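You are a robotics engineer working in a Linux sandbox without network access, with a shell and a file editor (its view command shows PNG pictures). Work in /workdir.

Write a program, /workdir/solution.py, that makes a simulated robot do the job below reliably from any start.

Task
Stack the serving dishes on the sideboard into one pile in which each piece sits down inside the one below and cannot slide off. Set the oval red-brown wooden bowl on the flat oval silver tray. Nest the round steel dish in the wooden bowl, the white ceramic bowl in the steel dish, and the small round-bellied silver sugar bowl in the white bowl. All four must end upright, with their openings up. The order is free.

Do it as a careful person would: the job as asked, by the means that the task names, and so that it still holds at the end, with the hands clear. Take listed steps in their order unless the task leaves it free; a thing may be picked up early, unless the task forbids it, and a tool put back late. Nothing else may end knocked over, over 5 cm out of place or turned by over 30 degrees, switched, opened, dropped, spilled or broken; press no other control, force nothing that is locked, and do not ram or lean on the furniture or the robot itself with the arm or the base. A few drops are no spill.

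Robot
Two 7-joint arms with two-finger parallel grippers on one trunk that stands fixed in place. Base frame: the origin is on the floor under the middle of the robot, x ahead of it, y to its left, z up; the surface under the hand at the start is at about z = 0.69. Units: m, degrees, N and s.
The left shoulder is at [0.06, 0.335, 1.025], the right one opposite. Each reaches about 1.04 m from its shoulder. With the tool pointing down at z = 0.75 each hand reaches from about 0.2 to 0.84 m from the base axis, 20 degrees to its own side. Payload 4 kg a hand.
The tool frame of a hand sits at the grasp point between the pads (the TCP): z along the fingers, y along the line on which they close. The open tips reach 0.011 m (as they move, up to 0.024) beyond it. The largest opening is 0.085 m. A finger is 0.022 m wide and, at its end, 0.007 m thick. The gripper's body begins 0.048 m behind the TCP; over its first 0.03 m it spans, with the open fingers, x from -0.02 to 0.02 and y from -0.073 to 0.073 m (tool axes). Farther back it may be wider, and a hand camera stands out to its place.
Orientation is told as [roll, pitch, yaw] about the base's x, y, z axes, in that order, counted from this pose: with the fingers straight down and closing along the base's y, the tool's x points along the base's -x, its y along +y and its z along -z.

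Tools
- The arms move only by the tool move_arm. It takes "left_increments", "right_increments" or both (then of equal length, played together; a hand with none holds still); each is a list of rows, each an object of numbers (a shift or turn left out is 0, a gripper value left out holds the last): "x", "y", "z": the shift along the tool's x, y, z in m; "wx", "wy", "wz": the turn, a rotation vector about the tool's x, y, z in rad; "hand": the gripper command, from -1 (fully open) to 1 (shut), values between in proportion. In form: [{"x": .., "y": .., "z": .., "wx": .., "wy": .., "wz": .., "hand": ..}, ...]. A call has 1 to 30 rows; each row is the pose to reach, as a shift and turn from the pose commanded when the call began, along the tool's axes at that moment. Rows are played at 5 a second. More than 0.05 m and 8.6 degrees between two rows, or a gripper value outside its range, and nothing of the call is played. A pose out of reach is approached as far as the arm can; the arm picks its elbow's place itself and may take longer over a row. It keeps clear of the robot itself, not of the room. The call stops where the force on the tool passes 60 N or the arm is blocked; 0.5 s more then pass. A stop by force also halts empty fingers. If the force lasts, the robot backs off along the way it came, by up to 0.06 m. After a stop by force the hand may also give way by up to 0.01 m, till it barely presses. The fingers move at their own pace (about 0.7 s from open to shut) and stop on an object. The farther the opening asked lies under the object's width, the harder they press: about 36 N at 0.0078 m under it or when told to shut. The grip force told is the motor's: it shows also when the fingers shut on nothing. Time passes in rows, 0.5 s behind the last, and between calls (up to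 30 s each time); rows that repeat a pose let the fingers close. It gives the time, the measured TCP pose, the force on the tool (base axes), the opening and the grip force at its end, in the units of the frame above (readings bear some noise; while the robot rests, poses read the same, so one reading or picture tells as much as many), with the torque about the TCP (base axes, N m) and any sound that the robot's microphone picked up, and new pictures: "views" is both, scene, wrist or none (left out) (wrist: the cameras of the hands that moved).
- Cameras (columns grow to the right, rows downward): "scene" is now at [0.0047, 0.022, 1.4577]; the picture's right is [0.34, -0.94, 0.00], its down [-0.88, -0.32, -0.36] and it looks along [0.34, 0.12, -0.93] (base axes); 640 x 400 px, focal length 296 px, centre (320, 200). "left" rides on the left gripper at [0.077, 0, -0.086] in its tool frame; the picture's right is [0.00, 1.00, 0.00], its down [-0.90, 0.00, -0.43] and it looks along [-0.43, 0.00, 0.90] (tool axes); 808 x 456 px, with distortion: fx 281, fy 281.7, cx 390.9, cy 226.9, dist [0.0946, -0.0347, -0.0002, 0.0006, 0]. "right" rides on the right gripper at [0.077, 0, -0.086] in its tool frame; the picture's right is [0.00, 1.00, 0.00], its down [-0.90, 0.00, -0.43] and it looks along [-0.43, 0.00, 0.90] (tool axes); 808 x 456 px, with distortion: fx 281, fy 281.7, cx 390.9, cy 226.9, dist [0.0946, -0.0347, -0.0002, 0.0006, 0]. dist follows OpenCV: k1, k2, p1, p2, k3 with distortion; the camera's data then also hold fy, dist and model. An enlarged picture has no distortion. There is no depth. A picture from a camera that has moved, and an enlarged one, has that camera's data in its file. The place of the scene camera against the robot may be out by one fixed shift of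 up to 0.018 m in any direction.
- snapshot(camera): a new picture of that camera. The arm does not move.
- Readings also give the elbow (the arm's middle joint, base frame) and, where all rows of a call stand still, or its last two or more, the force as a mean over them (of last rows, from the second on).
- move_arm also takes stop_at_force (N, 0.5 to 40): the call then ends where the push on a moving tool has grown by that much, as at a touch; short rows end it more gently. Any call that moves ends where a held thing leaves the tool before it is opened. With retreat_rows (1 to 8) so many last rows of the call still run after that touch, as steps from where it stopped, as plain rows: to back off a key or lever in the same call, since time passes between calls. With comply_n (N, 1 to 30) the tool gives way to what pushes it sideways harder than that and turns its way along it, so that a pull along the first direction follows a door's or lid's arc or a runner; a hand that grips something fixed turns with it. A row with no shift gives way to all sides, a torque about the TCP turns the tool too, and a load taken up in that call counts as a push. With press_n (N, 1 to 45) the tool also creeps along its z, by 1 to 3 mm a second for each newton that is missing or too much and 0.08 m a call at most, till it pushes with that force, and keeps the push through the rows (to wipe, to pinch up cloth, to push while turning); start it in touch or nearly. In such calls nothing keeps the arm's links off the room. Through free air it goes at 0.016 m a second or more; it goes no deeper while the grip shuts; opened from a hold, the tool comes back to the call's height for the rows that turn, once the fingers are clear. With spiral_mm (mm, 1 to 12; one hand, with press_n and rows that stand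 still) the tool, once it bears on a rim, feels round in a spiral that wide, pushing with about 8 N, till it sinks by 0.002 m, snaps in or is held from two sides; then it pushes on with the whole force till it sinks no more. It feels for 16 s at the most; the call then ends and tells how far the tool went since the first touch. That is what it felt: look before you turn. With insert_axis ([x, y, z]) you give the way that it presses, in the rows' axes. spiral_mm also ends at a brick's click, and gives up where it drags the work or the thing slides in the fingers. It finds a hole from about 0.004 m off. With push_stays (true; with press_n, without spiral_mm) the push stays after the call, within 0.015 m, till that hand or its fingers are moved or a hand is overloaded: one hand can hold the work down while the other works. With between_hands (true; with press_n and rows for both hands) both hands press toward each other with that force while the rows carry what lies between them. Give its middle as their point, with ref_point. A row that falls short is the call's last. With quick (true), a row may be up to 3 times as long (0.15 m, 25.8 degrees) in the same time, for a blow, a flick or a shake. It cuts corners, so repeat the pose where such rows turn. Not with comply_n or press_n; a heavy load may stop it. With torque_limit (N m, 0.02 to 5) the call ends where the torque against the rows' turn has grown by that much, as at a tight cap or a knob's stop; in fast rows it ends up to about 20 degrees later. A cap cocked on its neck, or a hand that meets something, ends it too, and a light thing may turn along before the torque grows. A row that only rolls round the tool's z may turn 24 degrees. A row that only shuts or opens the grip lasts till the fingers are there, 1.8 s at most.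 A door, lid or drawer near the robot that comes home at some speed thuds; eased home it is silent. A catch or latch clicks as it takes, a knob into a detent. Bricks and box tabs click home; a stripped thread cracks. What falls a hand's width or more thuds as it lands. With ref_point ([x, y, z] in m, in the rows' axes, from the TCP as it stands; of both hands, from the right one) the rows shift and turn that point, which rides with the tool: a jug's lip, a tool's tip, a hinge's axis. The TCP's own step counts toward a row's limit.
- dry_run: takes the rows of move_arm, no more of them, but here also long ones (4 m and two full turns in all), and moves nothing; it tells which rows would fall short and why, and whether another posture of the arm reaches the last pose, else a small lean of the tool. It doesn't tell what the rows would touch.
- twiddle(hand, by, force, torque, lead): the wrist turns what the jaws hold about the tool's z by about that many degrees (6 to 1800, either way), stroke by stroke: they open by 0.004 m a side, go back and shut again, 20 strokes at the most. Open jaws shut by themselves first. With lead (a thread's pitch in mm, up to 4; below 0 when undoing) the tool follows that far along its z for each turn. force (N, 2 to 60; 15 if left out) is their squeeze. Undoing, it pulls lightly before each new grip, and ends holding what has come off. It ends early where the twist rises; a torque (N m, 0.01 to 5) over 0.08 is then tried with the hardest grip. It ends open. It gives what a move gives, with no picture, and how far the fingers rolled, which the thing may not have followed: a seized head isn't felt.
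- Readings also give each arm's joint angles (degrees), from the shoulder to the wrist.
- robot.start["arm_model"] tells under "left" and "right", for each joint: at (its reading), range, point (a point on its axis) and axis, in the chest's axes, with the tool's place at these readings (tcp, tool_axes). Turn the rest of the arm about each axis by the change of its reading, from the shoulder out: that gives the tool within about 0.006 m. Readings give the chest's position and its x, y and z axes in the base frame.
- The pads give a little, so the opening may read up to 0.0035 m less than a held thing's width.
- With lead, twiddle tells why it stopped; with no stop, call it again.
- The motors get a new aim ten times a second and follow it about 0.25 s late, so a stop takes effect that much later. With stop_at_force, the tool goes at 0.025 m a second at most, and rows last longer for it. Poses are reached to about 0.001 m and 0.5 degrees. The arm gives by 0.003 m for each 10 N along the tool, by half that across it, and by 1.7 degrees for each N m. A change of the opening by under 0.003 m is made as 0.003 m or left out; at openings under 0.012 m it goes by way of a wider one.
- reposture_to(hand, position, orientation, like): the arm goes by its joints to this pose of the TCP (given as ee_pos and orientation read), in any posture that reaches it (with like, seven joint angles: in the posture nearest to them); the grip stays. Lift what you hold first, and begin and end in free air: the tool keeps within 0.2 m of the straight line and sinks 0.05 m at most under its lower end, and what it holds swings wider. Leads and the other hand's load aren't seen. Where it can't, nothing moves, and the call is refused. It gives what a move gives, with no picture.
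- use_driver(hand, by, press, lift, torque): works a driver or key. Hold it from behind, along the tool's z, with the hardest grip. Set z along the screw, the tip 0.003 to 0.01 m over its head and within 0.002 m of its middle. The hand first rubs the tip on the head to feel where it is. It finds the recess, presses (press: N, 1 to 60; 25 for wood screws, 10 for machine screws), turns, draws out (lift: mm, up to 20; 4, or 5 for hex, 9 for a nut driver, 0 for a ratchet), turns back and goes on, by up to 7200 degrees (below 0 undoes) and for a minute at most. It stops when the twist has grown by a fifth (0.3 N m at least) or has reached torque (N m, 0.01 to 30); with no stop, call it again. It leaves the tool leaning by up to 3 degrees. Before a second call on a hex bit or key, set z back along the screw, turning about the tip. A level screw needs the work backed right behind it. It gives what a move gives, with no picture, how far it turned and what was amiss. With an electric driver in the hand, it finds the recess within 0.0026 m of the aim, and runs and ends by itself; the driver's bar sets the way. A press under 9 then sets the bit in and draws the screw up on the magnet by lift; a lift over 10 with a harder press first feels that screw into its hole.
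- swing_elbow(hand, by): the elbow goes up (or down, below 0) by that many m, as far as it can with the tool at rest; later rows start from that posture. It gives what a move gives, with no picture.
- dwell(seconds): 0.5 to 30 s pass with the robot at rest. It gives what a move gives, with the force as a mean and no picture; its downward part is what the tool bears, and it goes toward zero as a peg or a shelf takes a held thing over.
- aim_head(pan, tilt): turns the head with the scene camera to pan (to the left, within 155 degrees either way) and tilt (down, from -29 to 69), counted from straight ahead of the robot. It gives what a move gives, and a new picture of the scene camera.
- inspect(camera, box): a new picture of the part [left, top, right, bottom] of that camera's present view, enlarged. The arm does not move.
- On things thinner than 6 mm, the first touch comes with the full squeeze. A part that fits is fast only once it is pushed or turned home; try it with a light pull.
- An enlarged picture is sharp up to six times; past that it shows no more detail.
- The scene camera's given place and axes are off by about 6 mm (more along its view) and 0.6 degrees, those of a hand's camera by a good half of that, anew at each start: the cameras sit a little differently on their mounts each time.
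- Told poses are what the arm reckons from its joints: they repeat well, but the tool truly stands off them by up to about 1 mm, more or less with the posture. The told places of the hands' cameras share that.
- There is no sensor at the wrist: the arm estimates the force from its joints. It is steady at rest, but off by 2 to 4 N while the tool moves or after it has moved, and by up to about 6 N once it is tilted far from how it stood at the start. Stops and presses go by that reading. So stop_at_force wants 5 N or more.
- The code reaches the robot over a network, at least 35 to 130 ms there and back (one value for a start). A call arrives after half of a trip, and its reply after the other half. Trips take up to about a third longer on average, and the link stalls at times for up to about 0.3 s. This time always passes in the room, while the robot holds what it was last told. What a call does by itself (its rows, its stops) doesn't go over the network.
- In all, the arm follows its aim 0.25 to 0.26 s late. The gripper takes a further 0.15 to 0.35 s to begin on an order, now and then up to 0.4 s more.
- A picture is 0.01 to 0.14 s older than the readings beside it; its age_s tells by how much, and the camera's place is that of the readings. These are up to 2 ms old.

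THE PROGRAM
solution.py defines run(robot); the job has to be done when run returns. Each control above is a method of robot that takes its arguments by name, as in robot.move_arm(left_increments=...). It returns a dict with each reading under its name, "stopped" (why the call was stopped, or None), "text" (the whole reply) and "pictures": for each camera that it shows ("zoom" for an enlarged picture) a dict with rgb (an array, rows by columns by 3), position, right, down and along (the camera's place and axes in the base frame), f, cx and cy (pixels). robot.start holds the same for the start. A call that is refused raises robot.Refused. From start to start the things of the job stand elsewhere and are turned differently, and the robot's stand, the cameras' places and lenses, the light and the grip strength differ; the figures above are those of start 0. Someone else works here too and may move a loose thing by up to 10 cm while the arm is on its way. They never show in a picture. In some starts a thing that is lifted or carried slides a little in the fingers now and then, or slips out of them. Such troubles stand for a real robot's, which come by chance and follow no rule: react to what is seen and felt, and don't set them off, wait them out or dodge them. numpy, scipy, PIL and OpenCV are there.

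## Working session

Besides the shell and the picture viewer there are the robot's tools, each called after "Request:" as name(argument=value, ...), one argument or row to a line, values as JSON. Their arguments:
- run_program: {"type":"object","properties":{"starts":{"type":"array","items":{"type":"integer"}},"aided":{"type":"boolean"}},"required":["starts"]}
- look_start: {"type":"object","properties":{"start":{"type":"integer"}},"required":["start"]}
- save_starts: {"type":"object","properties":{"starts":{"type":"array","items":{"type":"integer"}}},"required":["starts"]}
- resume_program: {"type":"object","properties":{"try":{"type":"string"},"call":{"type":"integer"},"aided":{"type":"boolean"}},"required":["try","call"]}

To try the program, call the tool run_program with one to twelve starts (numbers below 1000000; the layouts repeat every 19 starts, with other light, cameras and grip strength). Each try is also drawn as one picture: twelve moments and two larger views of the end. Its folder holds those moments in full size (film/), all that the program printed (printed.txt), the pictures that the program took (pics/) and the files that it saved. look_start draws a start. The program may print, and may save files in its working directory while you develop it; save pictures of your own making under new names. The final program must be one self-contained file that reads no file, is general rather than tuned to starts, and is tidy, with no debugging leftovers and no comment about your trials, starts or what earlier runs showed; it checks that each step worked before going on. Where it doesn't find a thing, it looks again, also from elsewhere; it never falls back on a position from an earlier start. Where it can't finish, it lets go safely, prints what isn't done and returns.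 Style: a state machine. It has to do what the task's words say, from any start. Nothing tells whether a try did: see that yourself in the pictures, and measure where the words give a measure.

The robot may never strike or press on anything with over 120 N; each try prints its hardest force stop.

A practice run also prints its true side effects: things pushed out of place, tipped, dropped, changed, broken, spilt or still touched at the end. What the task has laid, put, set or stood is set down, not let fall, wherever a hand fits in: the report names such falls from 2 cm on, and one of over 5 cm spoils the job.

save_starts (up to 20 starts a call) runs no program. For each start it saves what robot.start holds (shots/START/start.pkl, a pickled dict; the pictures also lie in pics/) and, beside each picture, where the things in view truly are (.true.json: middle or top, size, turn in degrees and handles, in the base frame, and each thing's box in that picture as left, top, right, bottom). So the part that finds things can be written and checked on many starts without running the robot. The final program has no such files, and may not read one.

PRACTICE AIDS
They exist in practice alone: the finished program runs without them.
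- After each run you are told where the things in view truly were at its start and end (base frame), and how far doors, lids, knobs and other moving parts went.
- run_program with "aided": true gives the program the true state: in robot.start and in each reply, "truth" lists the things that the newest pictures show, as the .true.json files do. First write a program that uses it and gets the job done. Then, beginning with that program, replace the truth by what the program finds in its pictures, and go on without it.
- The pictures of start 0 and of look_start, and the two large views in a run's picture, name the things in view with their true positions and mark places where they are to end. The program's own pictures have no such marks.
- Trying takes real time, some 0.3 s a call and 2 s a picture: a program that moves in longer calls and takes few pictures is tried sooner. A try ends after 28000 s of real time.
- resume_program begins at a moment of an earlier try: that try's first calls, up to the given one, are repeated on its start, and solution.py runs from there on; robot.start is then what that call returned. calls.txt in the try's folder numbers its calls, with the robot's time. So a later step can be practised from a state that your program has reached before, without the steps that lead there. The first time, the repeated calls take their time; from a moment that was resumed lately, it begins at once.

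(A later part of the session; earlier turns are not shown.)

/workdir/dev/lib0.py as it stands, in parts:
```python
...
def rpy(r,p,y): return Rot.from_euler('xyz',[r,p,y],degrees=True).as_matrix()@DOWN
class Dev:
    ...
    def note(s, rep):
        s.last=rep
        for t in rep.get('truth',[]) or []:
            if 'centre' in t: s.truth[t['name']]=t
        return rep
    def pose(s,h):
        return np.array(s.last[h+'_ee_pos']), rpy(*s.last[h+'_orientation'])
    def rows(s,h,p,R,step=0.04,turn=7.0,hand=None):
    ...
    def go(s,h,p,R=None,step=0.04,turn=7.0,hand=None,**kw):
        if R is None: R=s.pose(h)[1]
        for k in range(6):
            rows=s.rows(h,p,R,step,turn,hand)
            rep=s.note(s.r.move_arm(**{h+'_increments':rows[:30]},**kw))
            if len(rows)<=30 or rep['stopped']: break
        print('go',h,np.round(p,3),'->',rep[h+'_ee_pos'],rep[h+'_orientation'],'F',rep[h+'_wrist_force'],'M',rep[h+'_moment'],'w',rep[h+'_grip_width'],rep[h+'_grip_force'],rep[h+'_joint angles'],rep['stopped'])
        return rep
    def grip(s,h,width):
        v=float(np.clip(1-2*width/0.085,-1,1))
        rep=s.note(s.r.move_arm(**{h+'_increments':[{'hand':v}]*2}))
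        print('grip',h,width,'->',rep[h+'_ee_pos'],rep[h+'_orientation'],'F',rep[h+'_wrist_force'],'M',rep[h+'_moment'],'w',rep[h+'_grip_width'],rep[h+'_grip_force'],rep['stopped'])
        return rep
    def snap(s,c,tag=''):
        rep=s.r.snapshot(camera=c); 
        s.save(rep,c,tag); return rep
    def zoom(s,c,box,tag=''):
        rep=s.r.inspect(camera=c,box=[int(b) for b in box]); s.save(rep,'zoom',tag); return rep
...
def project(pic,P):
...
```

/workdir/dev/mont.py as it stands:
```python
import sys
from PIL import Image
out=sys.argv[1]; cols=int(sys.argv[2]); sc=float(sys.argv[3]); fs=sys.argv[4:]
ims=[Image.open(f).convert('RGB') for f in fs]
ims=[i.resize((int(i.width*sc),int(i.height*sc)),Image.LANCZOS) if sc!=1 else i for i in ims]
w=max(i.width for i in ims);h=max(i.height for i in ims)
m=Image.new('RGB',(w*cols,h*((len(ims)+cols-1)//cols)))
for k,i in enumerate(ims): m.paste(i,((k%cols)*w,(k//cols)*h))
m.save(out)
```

View /workdir/dev/a.png

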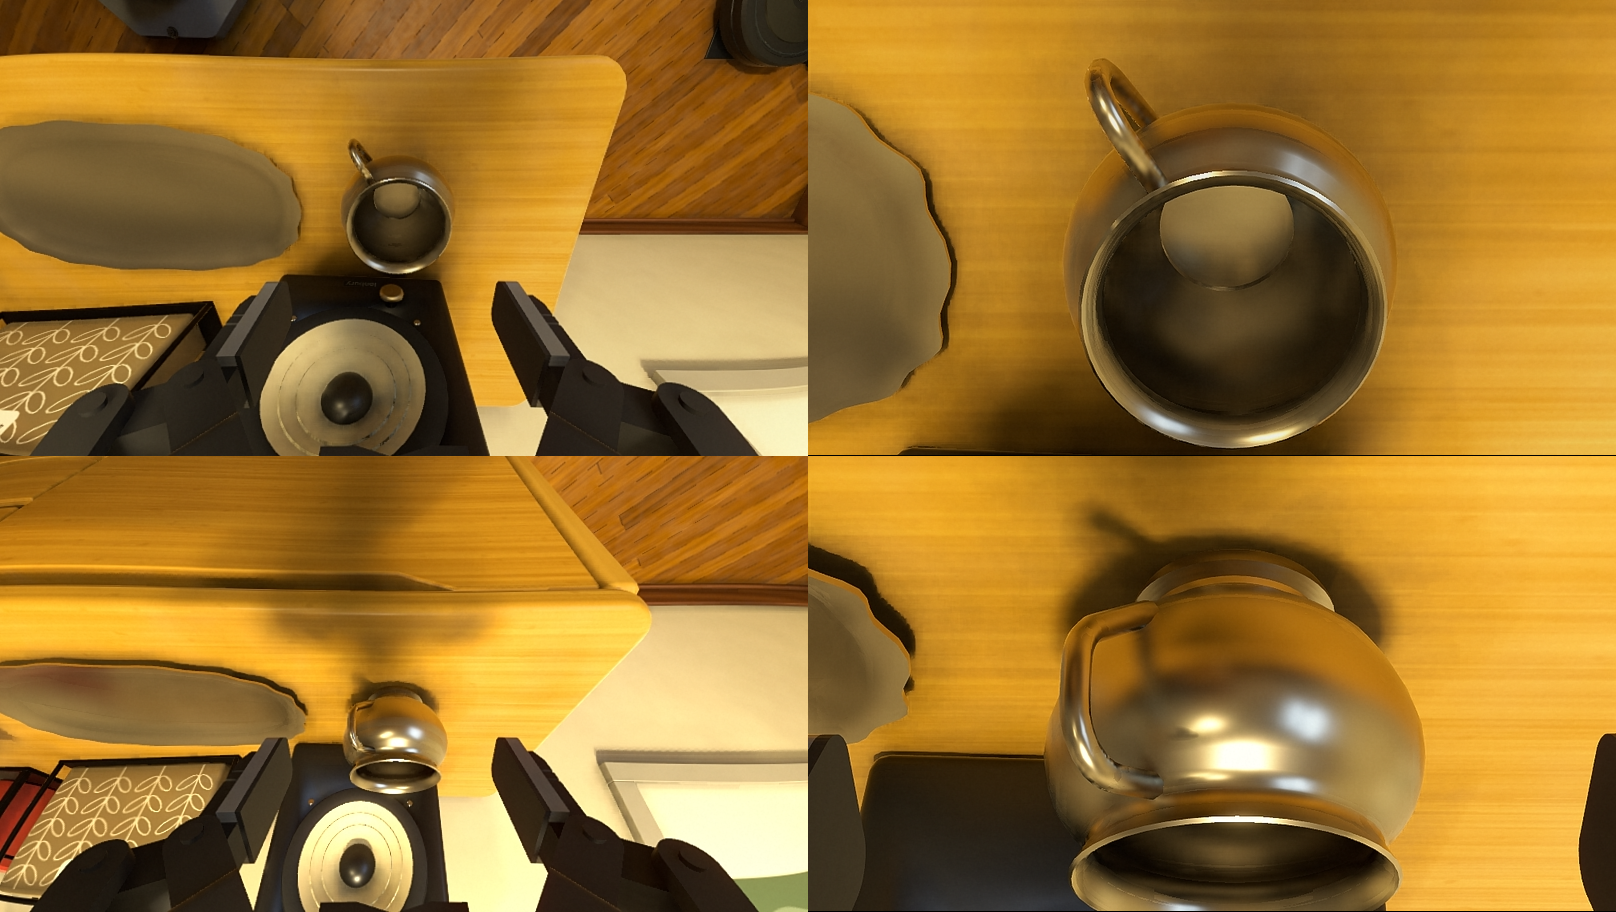

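View /workdir/dev/b.png

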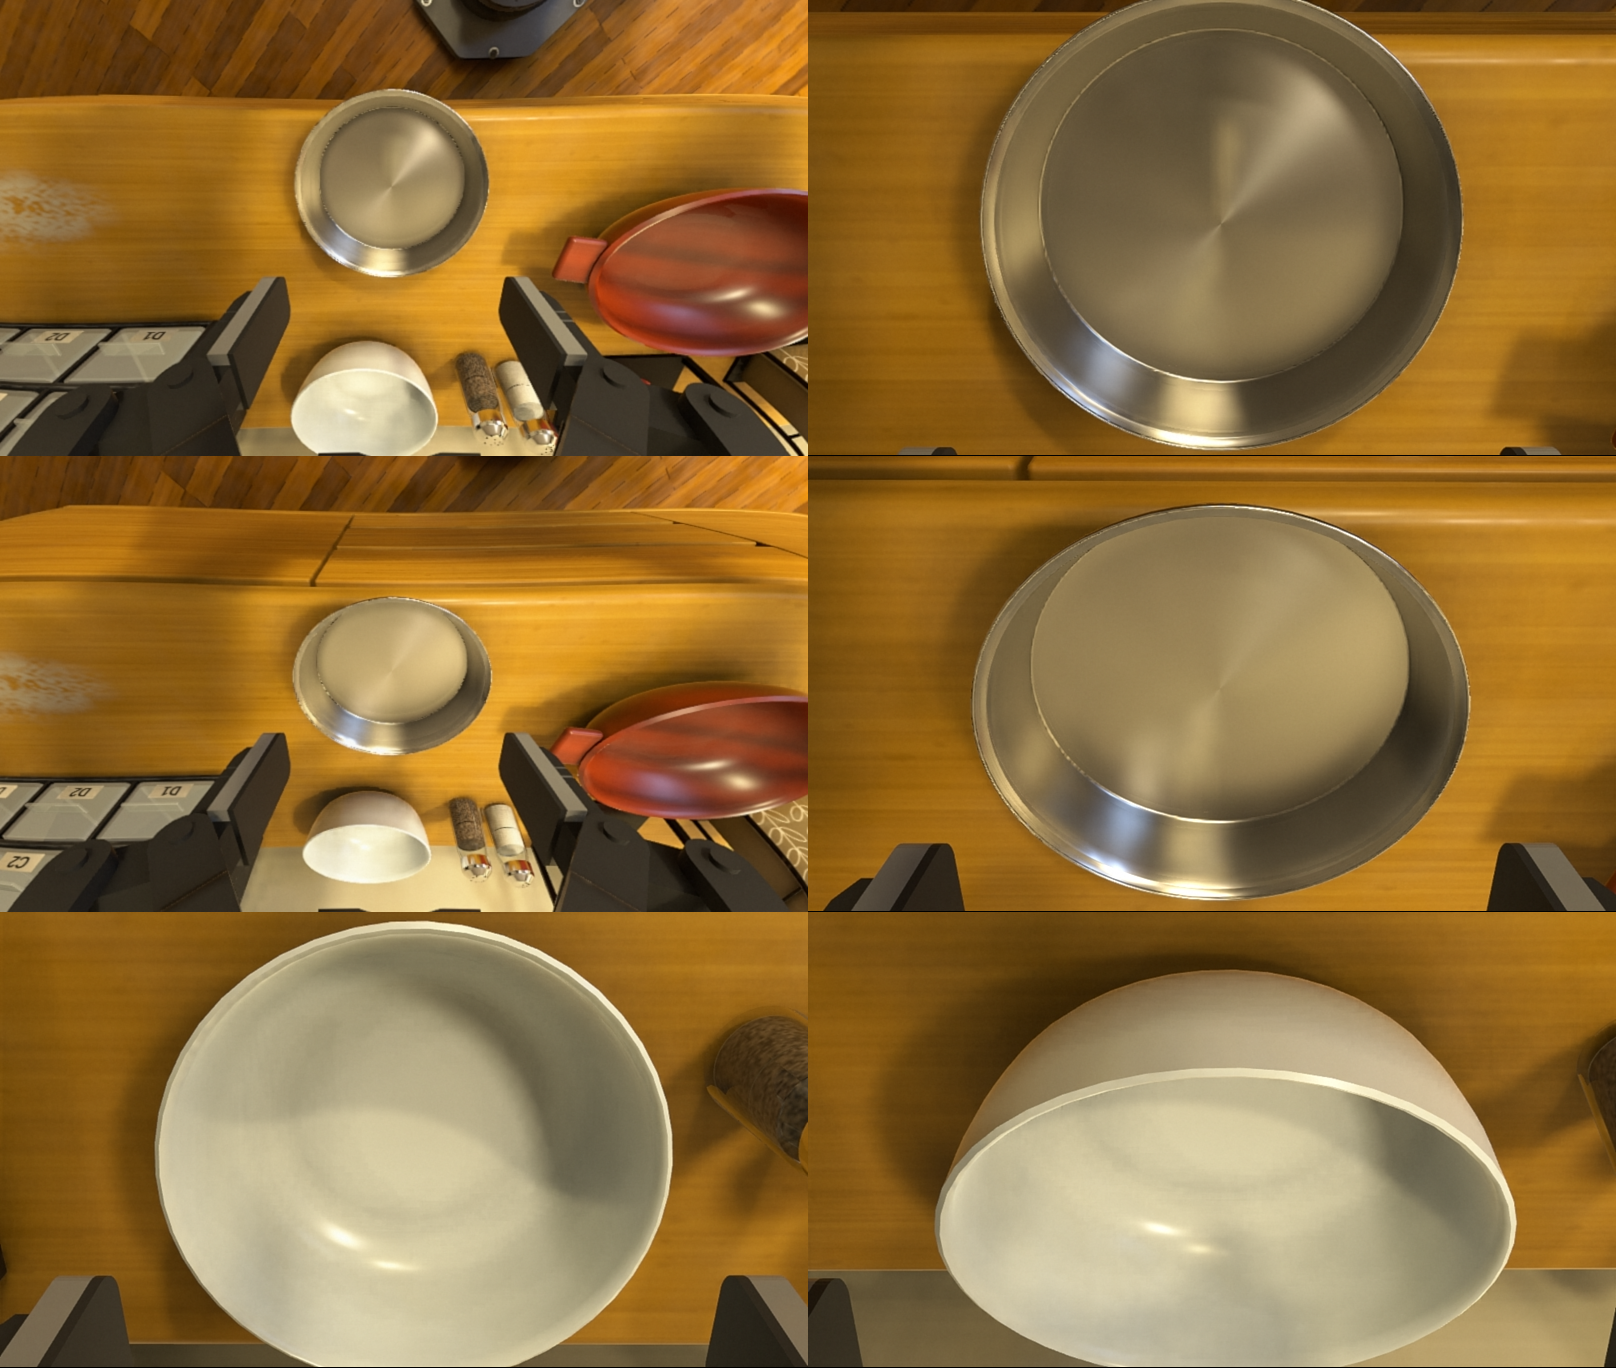

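```bash
cd /workdir && cat > dev/e2.py <<'E'
def run(robot):
    d=Dev(robot)
    T=lambda n: np.array(d.truth[n]['centre'])
    def view(h,name,off,ori,z,tag,zoom=0.1):
        c=T(name)
        d.go(h,[c[0]+off[0],c[1]+off[1],z],rpy(*ori))
        rep=d.snap(h,tag)
        if zoom:
            pic=rep['pictures'][h]
            pts=project(pic,c+np.array([[a,b,e] for a in(-.09,.09) for b in (-zoom,zoom) for e in (-.03,.03)]))
            lo=np.clip(pts.min(0),0,[807,455]);hi=np.clip(pts.max(0),0,[807,455])
            try:
                r=d.zoom(h,[*lo,*hi],tag+'z')
            except Exception as e: print('zoom',e)
        return rep
    d.go('right',[0.40,-0.4,1.0])
    view('left','silver tray',(-0.03,0),(0,0,0),0.90,'tray_top',0.15)
    view('left','silver tray',(-0.09,0),(0,0,0),0.76,'tray_side',0.15)
    d.go('left',[0.35,0.3,0.9])
    view('left','wooden bowl',(-0.03,0),(0,0,0),0.92,'wood_top',0.15)
    view('left','wooden bowl',(-0.18,0),(0,-25,0),0.76,'wood_side',0.15)
    d.go('left',[0.3,0.0,0.9],rpy(0,0,0))
    d.go('left',[0.4,0.35,1.0],rpy(0,0,0))
    # end view of the wooden bowl from its left, and of the steel dish
    view('right','wooden bowl',(-0.03,0.0),(0,0,-90),0.92,'wood_top2',0.15)
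    view('right','wooden bowl',(0.03,0.22),(-30,0,-98),0.84,'wood_end0',0)
    c=T('wooden bowl')
    R=Rot.from_euler('z',-98,degrees=True).as_matrix()@rpy(0,-20,0)
    d.go('right',[c[0]+0.0,c[1]+0.21,0.76],R); d.snap('right','wood_end'); d.zoom('right',[250,100,550,350],'wood_endz')
    d.go('right',[c[0]-0.03,c[1]+0.1,0.9],rpy(0,0,-90))
    d.go('right',[0.38,-0.45,0.9],rpy(0,0,0))
    c=T('steel parts dish')
    R=Rot.from_euler('z',60,degrees=True).as_matrix()@rpy(0,-35,0)
    print(robot.dry_run(right_increments=d.rows('right',[c[0]-0.07,c[1]-0.13,0.75],R,1,400))['text'])
    print(robot.dry_run(right_increments=d.rows('right',[0.25,0.3,0.75],Rot.from_euler('z',-90,degrees=True).as_matrix()@rpy(15,0,0),.1,400)))
    d.go('right',[0.33,-0.45,0.85],rpy(0,0,0))
    d.go('right',[0.33,-0.40,0.75],rpy(0,0,0)); d.snap('right','low')
E
cat dev/lib0.py dev/e2.py > solution.py
```

```text
(no output)
```

Request:
run_program(
  starts=[0],
  aided=true,
)

```text
start 0: the program ran to its end; ended at 34 s after 31 calls; force stops 0; side effects: none; picture: runs/003_start0/film.png
truly, at the start (base frame, m): wooden bowl middle [0.444, 0.001, 0.719], turned -98.0 degrees; silver tray middle [0.431, 0.326, 0.695], turned -92.0 degrees; steel parts dish middle [0.375, -0.277, 0.711], turned -81.0 degrees; wooden bowl top [0.444, 0.001, 0.698], turned -98.0 degrees; water bowl middle [0.622, -0.306, 0.719], turned 88.0 degrees; parts dish top [0.375, -0.277, 0.704], turned -81.0 degrees; silver sugar bowl middle [0.415, 0.549, 0.729], turned -150.0 degrees; water bowl top [0.622, -0.306, 0.695], turned 88.0 degrees; top left small parts cabinet drawer middle [0.609, -0.525, 0.938], slid to 0.0 (shut 0.0, open 0.125); second left small parts cabinet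 drawer middle [0.609, -0.525, 0.865], slid to 0.0 (shut 0.0, open 0.125); sealed napkin carton middle [0.588, 0.235, 0.764], turned -87.0 degrees; pepper shaker middle [0.602, -0.181, 0.734], turned -90.0 degrees; third left small parts cabinet drawer middle [0.609, -0.525, 0.792], slid to 0.0 (shut 0.0, open 0.125); candle lantern middle [0.65, 0.003, 0.792], turned -86.0 degrees; napkin stand middle [0.588, 0.24, 0.767], turned -87.0 degrees; pillar candle middle [0.65, 0.003, 0.751], turned -90.0 degrees
truly, at the end (base frame, m): wooden bowl middle [0.444, 0.001, 0.719], turned -98.0 degrees; silver tray middle [0.431, 0.326, 0.695], turned -92.0 degrees; steel parts dish middle [0.375, -0.277, 0.711], turned -81.0 degrees; wooden bowl top [0.444, 0.001, 0.698], turned -98.0 degrees; water bowl middle [0.622, -0.306, 0.719], turned 88.0 degrees; parts dish top [0.375, -0.277, 0.704], turned -81.0 degrees; silver sugar bowl middle [0.415, 0.549, 0.729], turned -150.0 degrees; water bowl top [0.622, -0.306, 0.695], turned 88.0 degrees; bottom left small parts cabinet drawer middle [0.609, -0.525, 0.719], slid to 0.0 (shut 0.0, open 0.125); third left small parts cabinet drawer middle [0.609, -0.525, 0.792], slid to 0.0 (shut 0.0, open 0.125); loudspeaker middle [0.599, 0.514, 0.825], turned -93.0 degrees; sealed napkin carton middle [0.588, 0.235, 0.764], turned -87.0 degrees; second left small parts cabinet drawer middle [0.609, -0.525, 0.865], slid to 0.0 (shut 0.0, open 0.125); speaker volume knob middle [0.505, 0.549, 0.736], turned to 0.0 degrees (shut 0.0, open 270.0); napkin stand middle [0.588, 0.24, 0.767], turned -87.0 degrees; pepper shaker middle [0.602, -0.181, 0.734], turned -90.0 degrees
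truly, parts that move: top left small parts cabinet drawer slides from 0 (shut) to 125 (open) mm: 0 at the start, 0 to 0 on the way, 0 at the end; second left small parts cabinet drawer slides from 0 (shut) to 125 (open) mm: 0 at the start, 0 to 0 on the way, 0 at the end; third left small parts cabinet drawer slides from 0 (shut) to 125 (open) mm: 0 at the start, 0 to 0 on the way, 0 at the end; second second small parts cabinet drawer slides from 0 (shut) to 125 (open) mm: 0 at the start, 0 to 0 on the way, 0 at the end; speaker volume knob turns from 0 (shut) to 270 (open) degrees: 0 at the start, 0 to 0 on the way, 0 at the end; top sideboard drawer slides from 0 (shut) to 300 (open) mm: 0 at the start, 0 to 0 on the way, 0 at the end; third second small parts cabinet drawer slides from 0 (shut) to 125 (open) mm: 0 at the start, 0 to 0 on the way, 0 at the end; bottom left small parts cabinet drawer slides from 0 (shut) to 125 (open) mm: 0 at the start, 0 to 0 on the way, 0 at the end
32]}, {'name': 'wooden bowl', 'top': [0.444, 0.001, 0.698], 'size': [0.115, 0.075], 'yaw': -98.0}, {'name': 'water bowl', 'centre': [0.622, -0.306, 0.719], 'size': [0.156, 0.152, 0.059], 'yaw': 88.0, 'tilt': 0, 'foot_top_z': [0.69, 0.749]}, {'name': 'parts dish', 'top': [0.375, -0.277, 0.704], 'size': [0.094, 0.094], 'yaw': -81.0}, {'name': 'silver sugar bowl', 'centre': [0.415, 0.549, 0.729], 'size': [0.113, 0.089, 0.077], 'yaw': -150.0, 'tilt': 0, 'foot_top_z': [0.69, 0.767]}, {'name': 'water bowl', 'top': [0.622, -0.306, 0.695], 'size': [0.082, 0.082], 'yaw': 88.0}, {'name': 'second left small parts cabinet drawer', 'centre': [0.609, -0.525, 0.865], 'handles': [[0.526, -0.525, 0.88]], 'moves': 'slides', 'axis': [-1.0, 0.0, 0.0], 'now': 0.0, 'shut_open': [0.0, 0.125]}, {'name': 'third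 left small parts cabinet drawer', 'centre': [0.609, -0.525, 0.792], 'handles': [[0.526, -0.525, 0.807]], 'moves': 'slides', 'axis': [-1.0, 0.0, 0.0], 'now': 0.0, 'shut_open': [0.0, 0.125]}, {'name': 'bottom left small parts cabinet drawer', 'centre': [0.609, -0.525, 0.719], 'handles': [[0.526, -0.525, 0.734]], 'moves': 'slides', 'axis': [-1.0, 0.0, 0.0], 'now': 0.0, 'shut_open': [0.0, 0.125]}, {'name': 'third second small parts cabinet drawer', 'centre': [0.609, -0.622, 0.792], 'handles': [[0.526, -0.622, 0.807]], 'moves': 'slides', 'axis': [-1.0, 0.0, 0.0], 'now': 0.0, 'shut_open': [0.0, 0.125]}, {'name': 'loudspeaker', 'centre': [0.599, 0.514, 0.825], 'size': [0.172, 0.17, 0.27], 'yaw': -93.0, 'tilt': 0, 'foot_top_z': [0.69, 0.96]}, {'name': 'sealed napkin carton', 'centre': [0.588, 0.235, 0.764], 'size': [0.2, 0.05, 0.14], 'yaw': -87.0, 'tilt': 0, 'foot_top_z': [0.694, 0.834]}, {'name': 'bottom second small parts cabinet drawer', 'centre': [0.609, -0.622, 0.719], 'handles': [[0.526, -0.622, 0.734]], 'moves': 'slides', 'axis': [-1.0, 0.0, 0.0], 'now': 0.0, 'shut_open': [0.0, 0.125]}, {'name': 'speaker volume knob', 'centre': [0.505, 0.549, 0.736], 'handles': [[0.503, 0.549, 0.736]], 'moves': 'turns', 'axis': [1.0, -0.05, 0.0], 'pivot': [0.516, 0.548, 0.737], 'now': 0.0, 'shut_open': [0.0, 270.0]}], 'pictures': {}}
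go right [ 0.33 -0.45  0.85] -> [0.3304, -0.4498, 0.8512] [-0.4, 0.1, -0.3] F [-0.1, 1.9, -1.1] M [-0.24, 0.02, 0.01] w 0.0853 0.0 [-69.1, 31.9, -61.9, 128.5, 42.9, 43.9, 157.1] None
go right [ 0.33 -0.4   0.75] -> [0.3299, -0.3995, 0.7493] [0.2, 0.4, -0.3] F [0.8, 1.0, -0.9] M [0.07, 0.27, -0.14] w 0.0853 0.0 [-41.3, 41.5, -36.5, 136.8, 71.3, 24.5, 122.3] None
```

```bash
cd /workdir/runs/003_start0; cut -c1-500 printed.txt; ls *.png; python3 ../../dev/mont.py /workdir/dev/a.png 2 1 v02*png v04*png v06*png v08*png v12*png v13*png
```

```text
go right [ 0.4 -0.4  1. ] -> [0.4003, -0.3993, 0.9999] [0.1, -0.3, -0.1] F [2.2, 1.9, -0.5] M [-0.17, 0.36, -0.13] w 0.0853 0.1 [-68.3, 26.3, -79.2, 105.0, 27.3, 71.5, 161.1] None
go left [0.401 0.326 0.9  ] -> [0.4003, 0.3259, 0.8996] [-0.1, -0.1, 0.0] F [0.0, -1.3, 1.4] M [0.24, 0.06, -0.04] w 0.0853 0.1 [-29.0, 20.3, -37.4, 117.5, 16.5, 47.2, 162.1] None
go left [0.341 0.326 0.76 ] -> [0.3411, 0.3261, 0.7609] [-0.1, 0.0, 0.0] F [-0.4, 0.5, 1.2] M [-0.02, -0.11, -0.02] w 0.0853 0.1 [-11.1, 33.8, -15.3, 136.9, 39.4, 13.2, 139.7] None
go left [0.35 0.3  0.9 ] -> [0.35, 0.3001, 0.9] [0.1, -0.2, -0.1] F [-0.5, -0.3, -0.7] M [0.07, -0.1, -0.06] w 0.0853 0.0 [-28.4, 14.4, -40.5, 125.4, 13.7, 44.2, 159.0] None
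go left [0.414 0.001 0.92 ] -> [0.4153, 0.0004, 0.9187] [0.3, 0.3, 0.1] F [-0.5, 0.1, 0.4] M [-0.01, -0.08, -0.02] w 0.0853 0.1 [20.7, 35.9, -36.2, 88.4, 22.7, 63.6, 117.9] None
go left [0.264 0.001 0.76 ] -> [0.2643, 0.0008, 0.7605] [-0.1, -24.8, 0.1] F [-1.4, -0.1, 0.7] M [0.17, -0.14, -0.14] w 0.0853 0.1 [94.5, 41.4, 24.0, 128.4, 51.4, 10.9, 52.6] None
go left [0.3 0.  0.9] -> [0.299, 0.0001, 0.9006] [-0.2, -0.3, -0.3] F [-1.8, 0.2, 0.1] M [0.0, -0.16, 0.03] w 0.0853 0.1 [28.0, 27.9, -36.5, 106.0, 20.8, 52.5, 106.1] None
go left [0.4  0.35 1.  ] -> [0.3986, 0.3508, 0.9997] [0.0, -0.1, 0.2] F [0.0, -1.3, 1.1] M [0.23, 0.05, 0.0] w 0.0853 0.1 [-36.8, 10.3, -38.5, 106.7, 7.0, 65.3, 175.6] None
go right [0.414 0.001 0.92 ] -> [0.4145, 0.0013, 0.9195] [-0.1, -0.1, -90.1] F [1.0, 1.3, -2.1] M [-0.15, 0.1, -0.17] w 0.0853 0.1 [20.6, 35.8, -36.5, 88.7, 22.9, 63.3, 27.5] None
go right [0.474 0.221 0.84 ] -> [0.4634, 0.1833, 0.8541] [-24.7, 0.6, -96.6] F [1.0, 0.4, -0.1] M [0.0, 0.24, -0.17] w 0.0853 0.1 [42.5, 81.2, -34.2, 2.2, 13.4, 111.6, 34.6] None
go right [0.444 0.211 0.76 ] -> [0.4554, 0.1904, 0.8251] [-17.5, -5.6, -96.2] F [0.4, 0.5, -0.9] M [-0.04, 0.31, -0.22] w 0.0853 0.1 [47.4, 82.7, -29.4, 1.3, 17.7, 110.6, 32.1] None
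go right [0.414 0.101 0.9  ] -> [0.4141, 0.1019, 0.8996] [0.0, 0.2, -90.0] F [1.7, 1.4, -1.3] M [-0.15, 0.43, -0.03] w 0.0853 0.0 [34.7, 44.4, -30.3, 74.1, 22.4, 67.2, 23.6] None
go right [ 0.38 -0.45  0.9 ] -> [0.3806, -0.451, 0.9014] [0.0, -0.4, 0.2] F [0.3, 3.1, 0.1] M [-0.45, 0.2, -0.21] w 0.0853 0.0 [-68.3, 31.7, -66.9, 116.7, 36.0, 55.1, 162.8] None
right hand would fall short: row 1 (row 1: joint 2, 6, 7 at its end (1 is at the shoulder); short by 0.032 m and 13.0 degrees; another posture of the arm reaches the last pose)
{'stopped': None, 'text': 'every row is in reach', 'every row is in reach': '', 'truth': [{'name': 'wooden bowl', 'centre': [0.444, 0.001, 0.719], 'size': [0.286, 0.153, 0.058], 'yaw': -98.0, 'tilt': 0, 'foot_top_z': [0.69, 0.748]}, {'name': 'silver tray', 'centre': [0.431, 0.326, 0.695], 'size': [0.278, 0.134, 0.011], 'yaw': -92.0, 'tilt': 0, 'foot_top_z': [0.69, 0.701]}, {'name': 'steel parts dish', 'centre': [0.375, -0.277, 0.711], 'size': [0.15, 0.146, 0.042], 'yaw': -81.0, 'tilt': 0, 'foot_
go right [ 0.33 -0.45  0.85] -> [0.3304, -0.4498, 0.8512] [-0.4, 0.1, -0.3] F [-0.1, 1.9, -1.1] M [-0.24, 0.02, 0.01] w 0.0853 0.0 [-69.1, 31.9, -61.9, 128.5, 42.9, 43.9, 157.1] None
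go right [ 0.33 -0.4   0.75] -> [0.3299, -0.3995, 0.7493] [0.2, 0.4, -0.3] F [0.8, 1.0, -0.9] M [0.07, 0.27, -0.14] w 0.0853 0.0 [-41.3, 41.5, -36.5, 136.8, 71.3, 24.5, 122.3] None
film.png
v01_tray_top.png
v02_tray_topz.png
v03_tray_side.png
v04_tray_sidez.png
v05_wood_top.png
v06_wood_topz.png
v07_wood_side.png
v08_wood_sidez.png
v09_wood_top2.png
v10_wood_top2z.png
v11_wood_end0.png
v12_wood_end.png
v13_wood_endz.png
v14_low.png
```

View /workdir/dev/a.png

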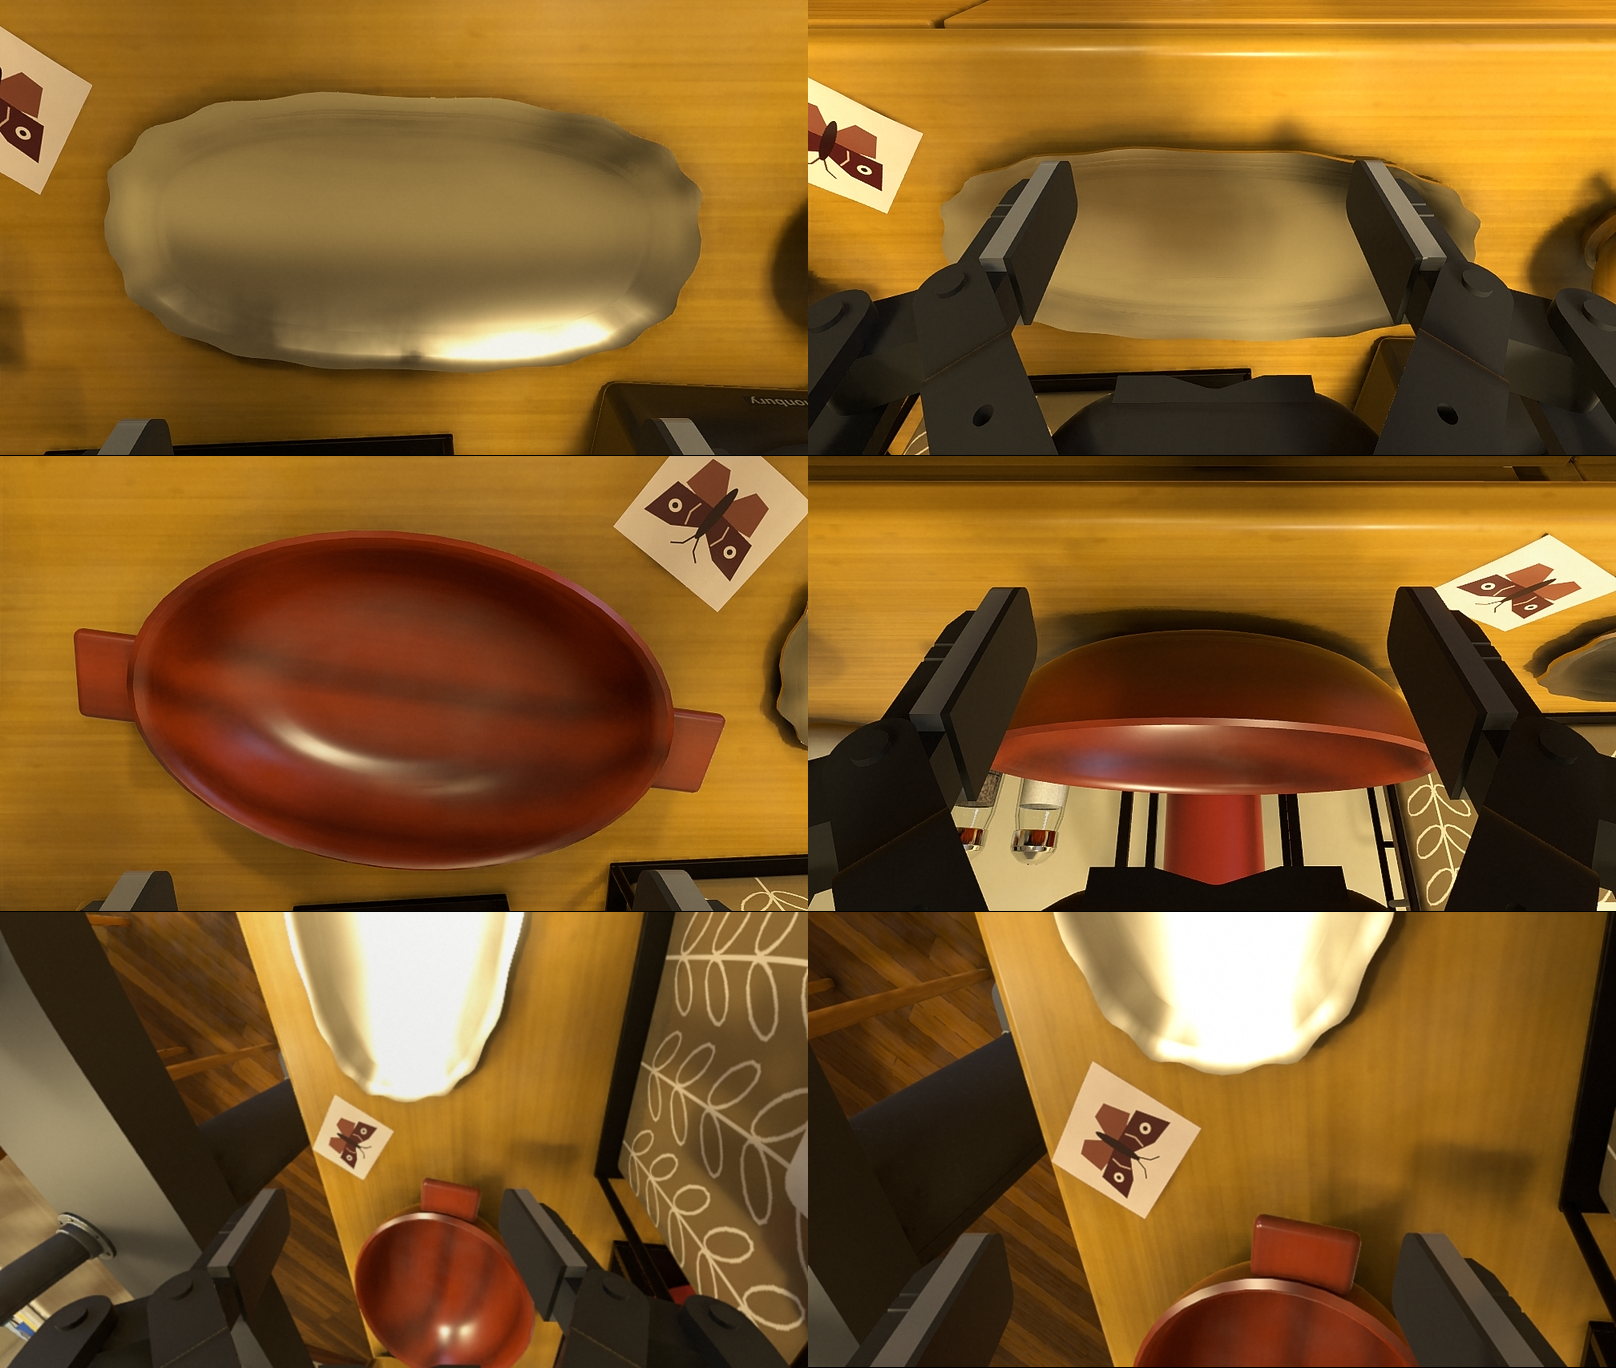

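```bash
cd /workdir && cat > dev/ov.py <<'E'
import sys; sys.path.insert(0,'/workdir/dev')
from lib0 import *
import glob
def load(p):
    f=glob.glob(p+'*.pkl')[0]; d=pickle.load(open(f,'rb')); pic=d['pic']; pic['rgb']=cv2.imread(f[:-3]+'png')[...,::-1].copy(); return pic
def ring(c,a,b,z,yaw=0,n=120):
    t=np.linspace(0,2*np.pi,n,endpoint=False); R=Rot.from_euler('z',yaw,degrees=True).as_matrix()
    return np.c_[a*np.cos(t),b*np.sin(t),np.full(n,z)]@R.T+np.array([c[0],c[1],0.69])
def draw(pic,rings,col=(0,255,0)):
    im=pic['rgb'].copy()
    for r in rings:
        for p in project(pic,r): cv2.circle(im,(int(round(p[0]*16)),int(round(p[1]*16))),8,col,-1,cv2.LINE_AA,4)
    return im
def mont(ims,cols,out='/workdir/dev/a.png'):
    h=max(i.shape[0] for i in ims);w=max(i.shape[1] for i in ims)
    m=np.zeros((h*((len(ims)+cols-1)//cols),w*cols,3),np.uint8)
    for k,i in enumerate(ims): m[(k//cols)*h:(k//cols)*h+i.shape[0],(k%cols)*w:(k%cols)*w+i.shape[1]]=i
    cv2.imwrite(out,m[...,::-1])
if __name__=='__main__':
    A='/workdir/runs/002_start0/';B='/workdir/runs/003_start0/'
    ims=[]
    c=(0.415+0.012*.866,0.549+0.006)
    rs=[ring(c,r,r,z,n=60) for r,z in[(0.036,0.077),(0.033,0.068),(0.041,0.055),(0.0445,0.04),(0.04,0.022),(0.027,0.0)]]
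    ims+=[draw(load(A+'v02'),rs),draw(load(A+'v04'),rs)]
    c=(0.375,-0.277); rs=[ring(c,r,r,z) for r,z in[(0.074,0.042),(0.06,0.004)]]
    ims+=[draw(load(A+'v14'),rs),draw(load(A+'v16'),rs)]
    c=(0.622,-0.306); rs=[ring(c,r,r,z) for r,z in[(0.077,0.059),(0.072,0.04),(0.061,0.02),(0.04,0)]]
    ims+=[draw(load(A+'v20'),rs)]
    c=(0.444,0.001); rs=[ring(c,a,b,z,-98) for a,b,z in[(0.12,0.0765,0.058),(0.113,0.072,0.04),(0.096,0.061,0.02),(0.06,0.04,0)]]
    ims+=[draw(load(B+'v08'),rs),draw(load(B+'v06'),rs[:1]),draw(load(B+'v10'),rs[:1])]
    mont(ims,2)
E
python3 dev/ov.py
```

```text
(no output)
```

View /workdir/dev/a.png

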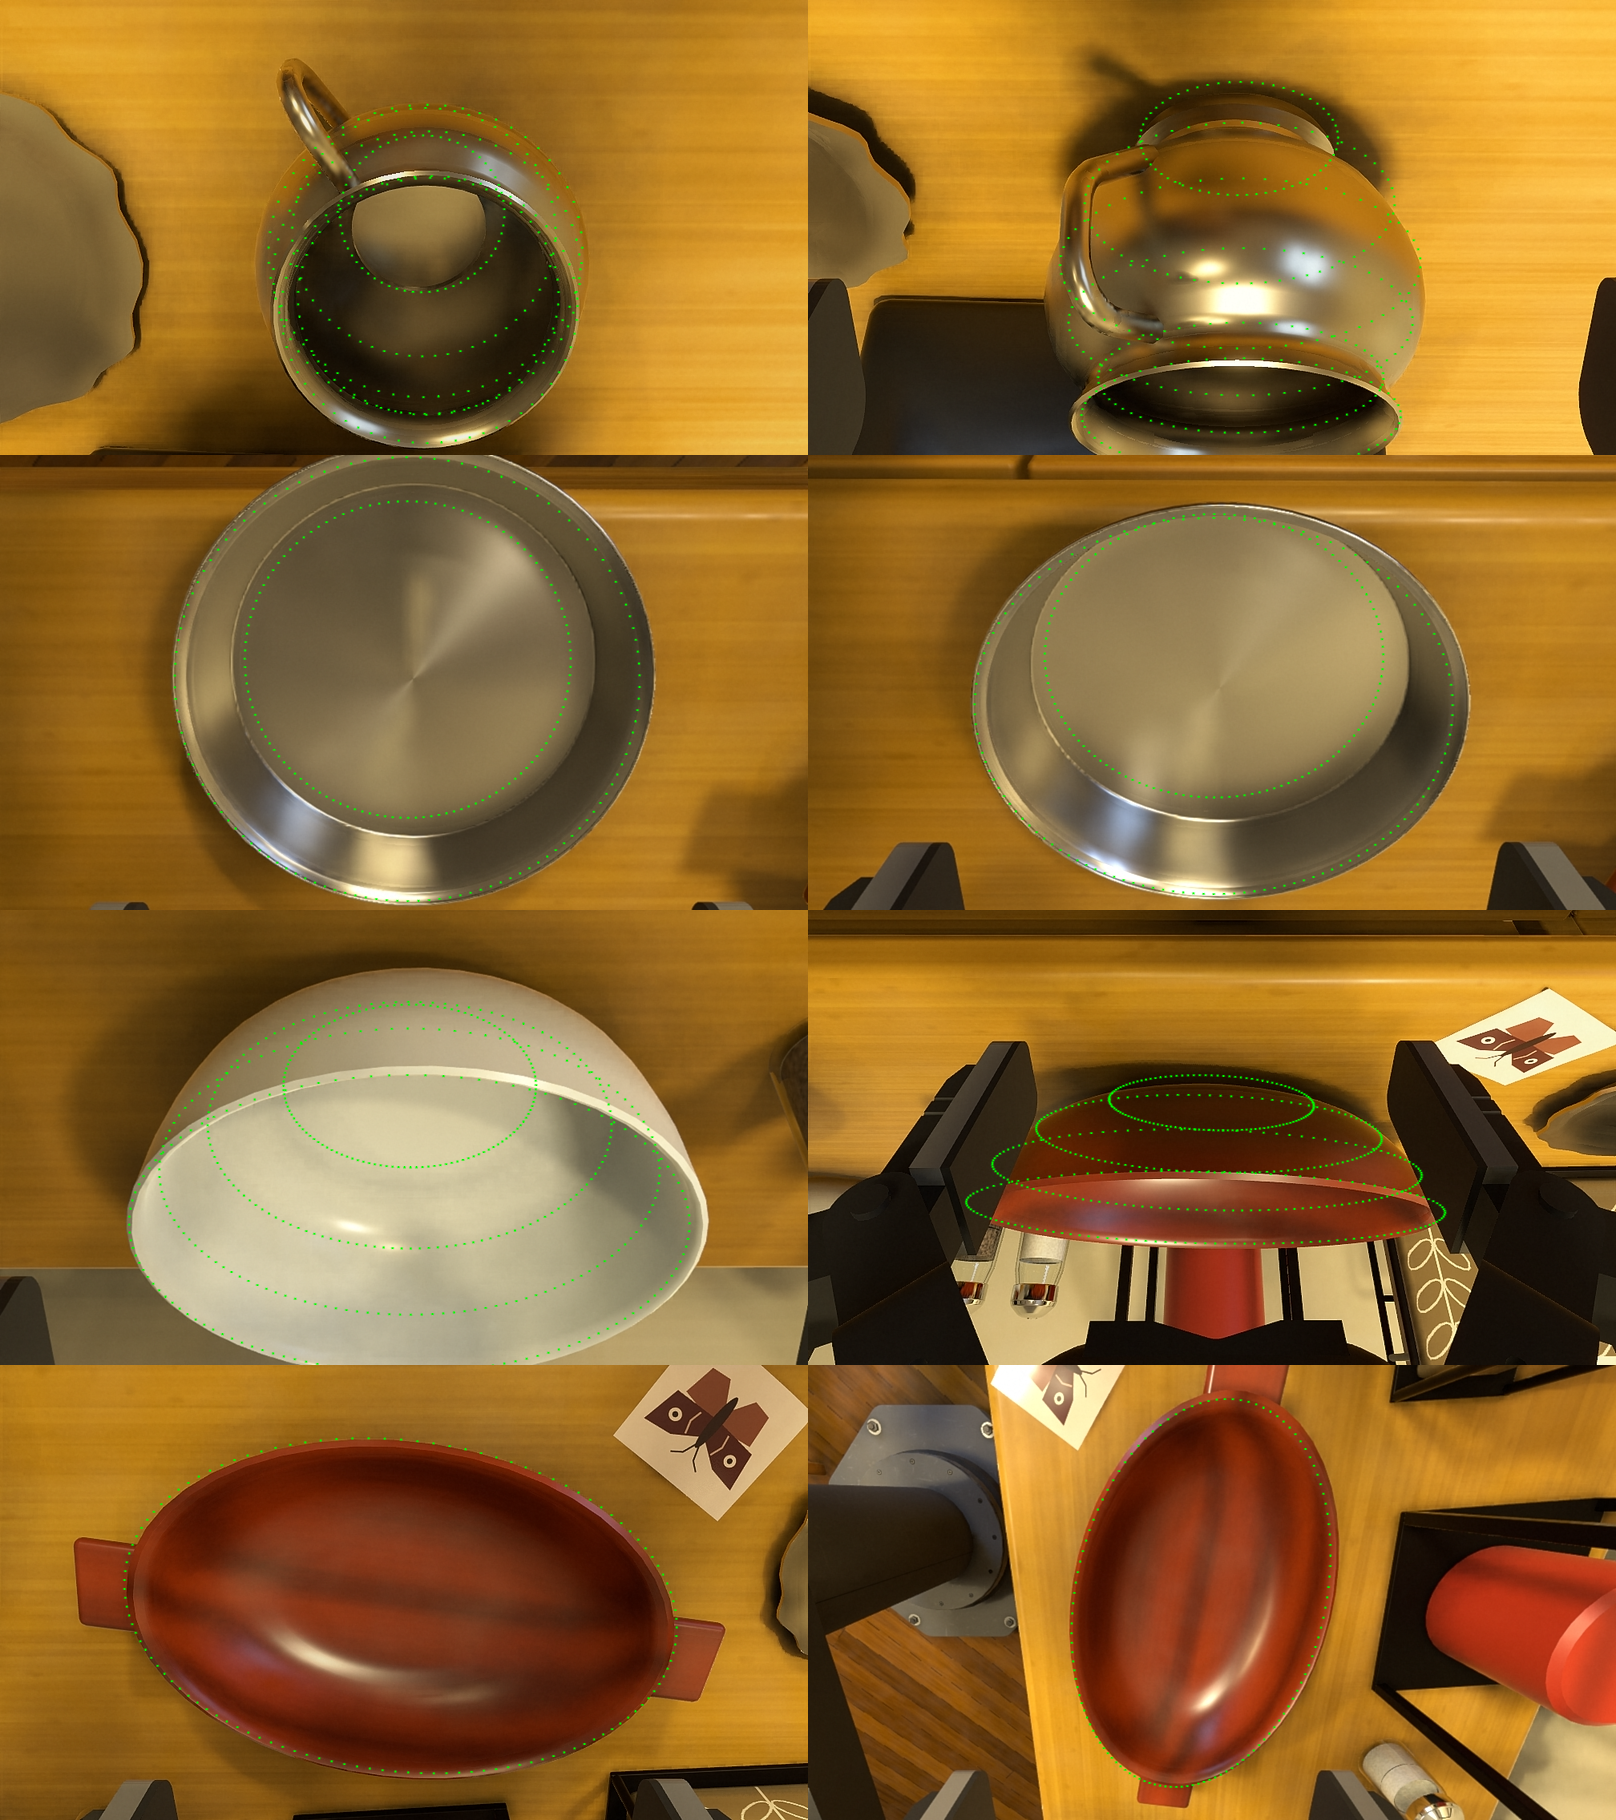

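```bash
cd /workdir && cat > dev/e3.py <<'E'
Z=np.array([0,0,1.0])
def rimpose(c,az,rad,ztop,lean,depth,flip):
    n=np.array([np.cos(np.radians(az)),np.sin(np.radians(az)),0]); l=np.radians(lean)
    z=-(np.sin(l)*n+np.cos(l)*Z); y=flip*(np.cos(l)*n-np.sin(l)*Z); x=np.cross(y,z)
    p=np.array([c[0],c[1],ztop])+rad*n+z*(depth-0.024)
    return p,np.c_[x,y,z]
NAMES=['silver tray','wooden bowl','steel parts dish','water bowl','silver sugar bowl']
def run(robot):
    d=Dev(robot)
    T=lambda n: np.array(d.truth[n]['centre'])
    def tell(tag):
        rep=d.note(robot.dwell(seconds=0.5))
        print('--',tag,'L',rep['left_wrist_force'],rep['left_moment'],'R',rep['right_wrist_force'],rep['right_moment'])
        r=robot.snapshot(camera='scene')
        for t in r['truth']:
            if t['name'] in NAMES and 'centre' in t: d.truth[t['name']]=t; print('     ',t['name'],t['centre'],t['yaw'],'tilt',t['tilt'],t['foot_top_z'])
    def move(h,name,pick,place,lift,width,shut=0.0,out=0.03):
        p,R=pick
        d.go(h,[p[0],p[1],0.9],R,hand=1-2*width/0.085)
        d.go(h,p-R[:,2]*0.05,R); tell('before')
        d.go(h,p,R,step=0.015); d.snap(h,'pre')
        d.grip(h,shut); tell('gripped')
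        d.go(h,p+Z*lift,R,step=0.02); tell('lifted'); d.snap(h,'held')
        q,Q=place
        d.go(h,[q[0],q[1],p[2]+lift],Q,step=0.03); tell('over')
        d.go(h,q+Z*0.02,Q,step=0.02); tell('near')
        d.go(h,q-Z*0.03,Q,step=0.004,stop_at_force=5); tell('down'); d.snap(h,'down')
        d.grip(h,out); tell('open')
        p,R=d.pose(h); d.go(h,p-R[:,2]*0.06,step=0.02); d.go(h,d.pose(h)[0]+Z*0.04); tell('free'); d.snap(h,'free')
    d.go('left',[0.40,0.55,1.05]); robot.aim_head(pan=10,tilt=62)
    d.go('right',[0.40,-0.3,1.0])
    w=d.truth['wooden bowl']; t=d.truth['silver tray']
    move('right','wooden bowl',rimpose(T('wooden bowl'),w['yaw']-90,0.074,0.748,15,0.02,-1),rimpose(T('silver tray'),t['yaw']-90,0.074,0.751,15,0.02,-1),0.05,0.045)
    d.go('right',[0.35,0.1,0.92]); d.go('right',[0.38,-0.3,0.92],rpy(0,0,0))
    wy=d.truth['wooden bowl']['yaw']
    move('right','steel',rimpose(T('steel parts dish'),wy,0.073,0.732,13,0.022,-1),rimpose(T('wooden bowl'),wy,0.073,0.732+0.04,13,0.022,-1),0.09,0.04,out=0.022)
    d.go('right',[0.35,0.1,0.92]); d.go('right',[0.40,-0.3,0.92],rpy(0,0,-90))
    top=d.truth['steel parts dish']['foot_top_z'][0]
    move('right','white',rimpose(T('water bowl'),180,0.076,0.749,8,0.017,-1),rimpose(T('steel parts dish'),-90,0.076,top+0.01+0.059,8,0.017,-1),0.13,0.04,out=0.022)
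    d.go('right',[0.35,0.1,0.95]); d.go('right',[0.40,-0.3,0.95],rpy(0,0,0))
    s=d.truth['silver sugar bowl']; a=np.radians(s['yaw']); c=T('silver sugar bowl')-0.012*np.array([np.cos(a),np.sin(a),0])
    R=rpy(0,0,s['yaw']%180)
    foot=d.truth['water bowl']['foot_top_z'][0]; b=T('water bowl')
    move('left','sugar',(np.array([c[0],c[1],0.769]),R),(np.array([b[0],b[1],foot+0.005+0.079]),R),0.14,0.085,out=0.085)
    d.go('left',[0.35,0.45,1.0]); tell('end')
    r=robot.snapshot(camera='scene'); px=project(r['pictures']['scene'],T('water bowl'))[0]
    d.zoom('scene',[px[0]-80,px[1]-50,px[0]+80,px[1]+50],'end')
E
cat dev/lib0.py dev/e3.py > solution.py
```

```text
(no output)
```

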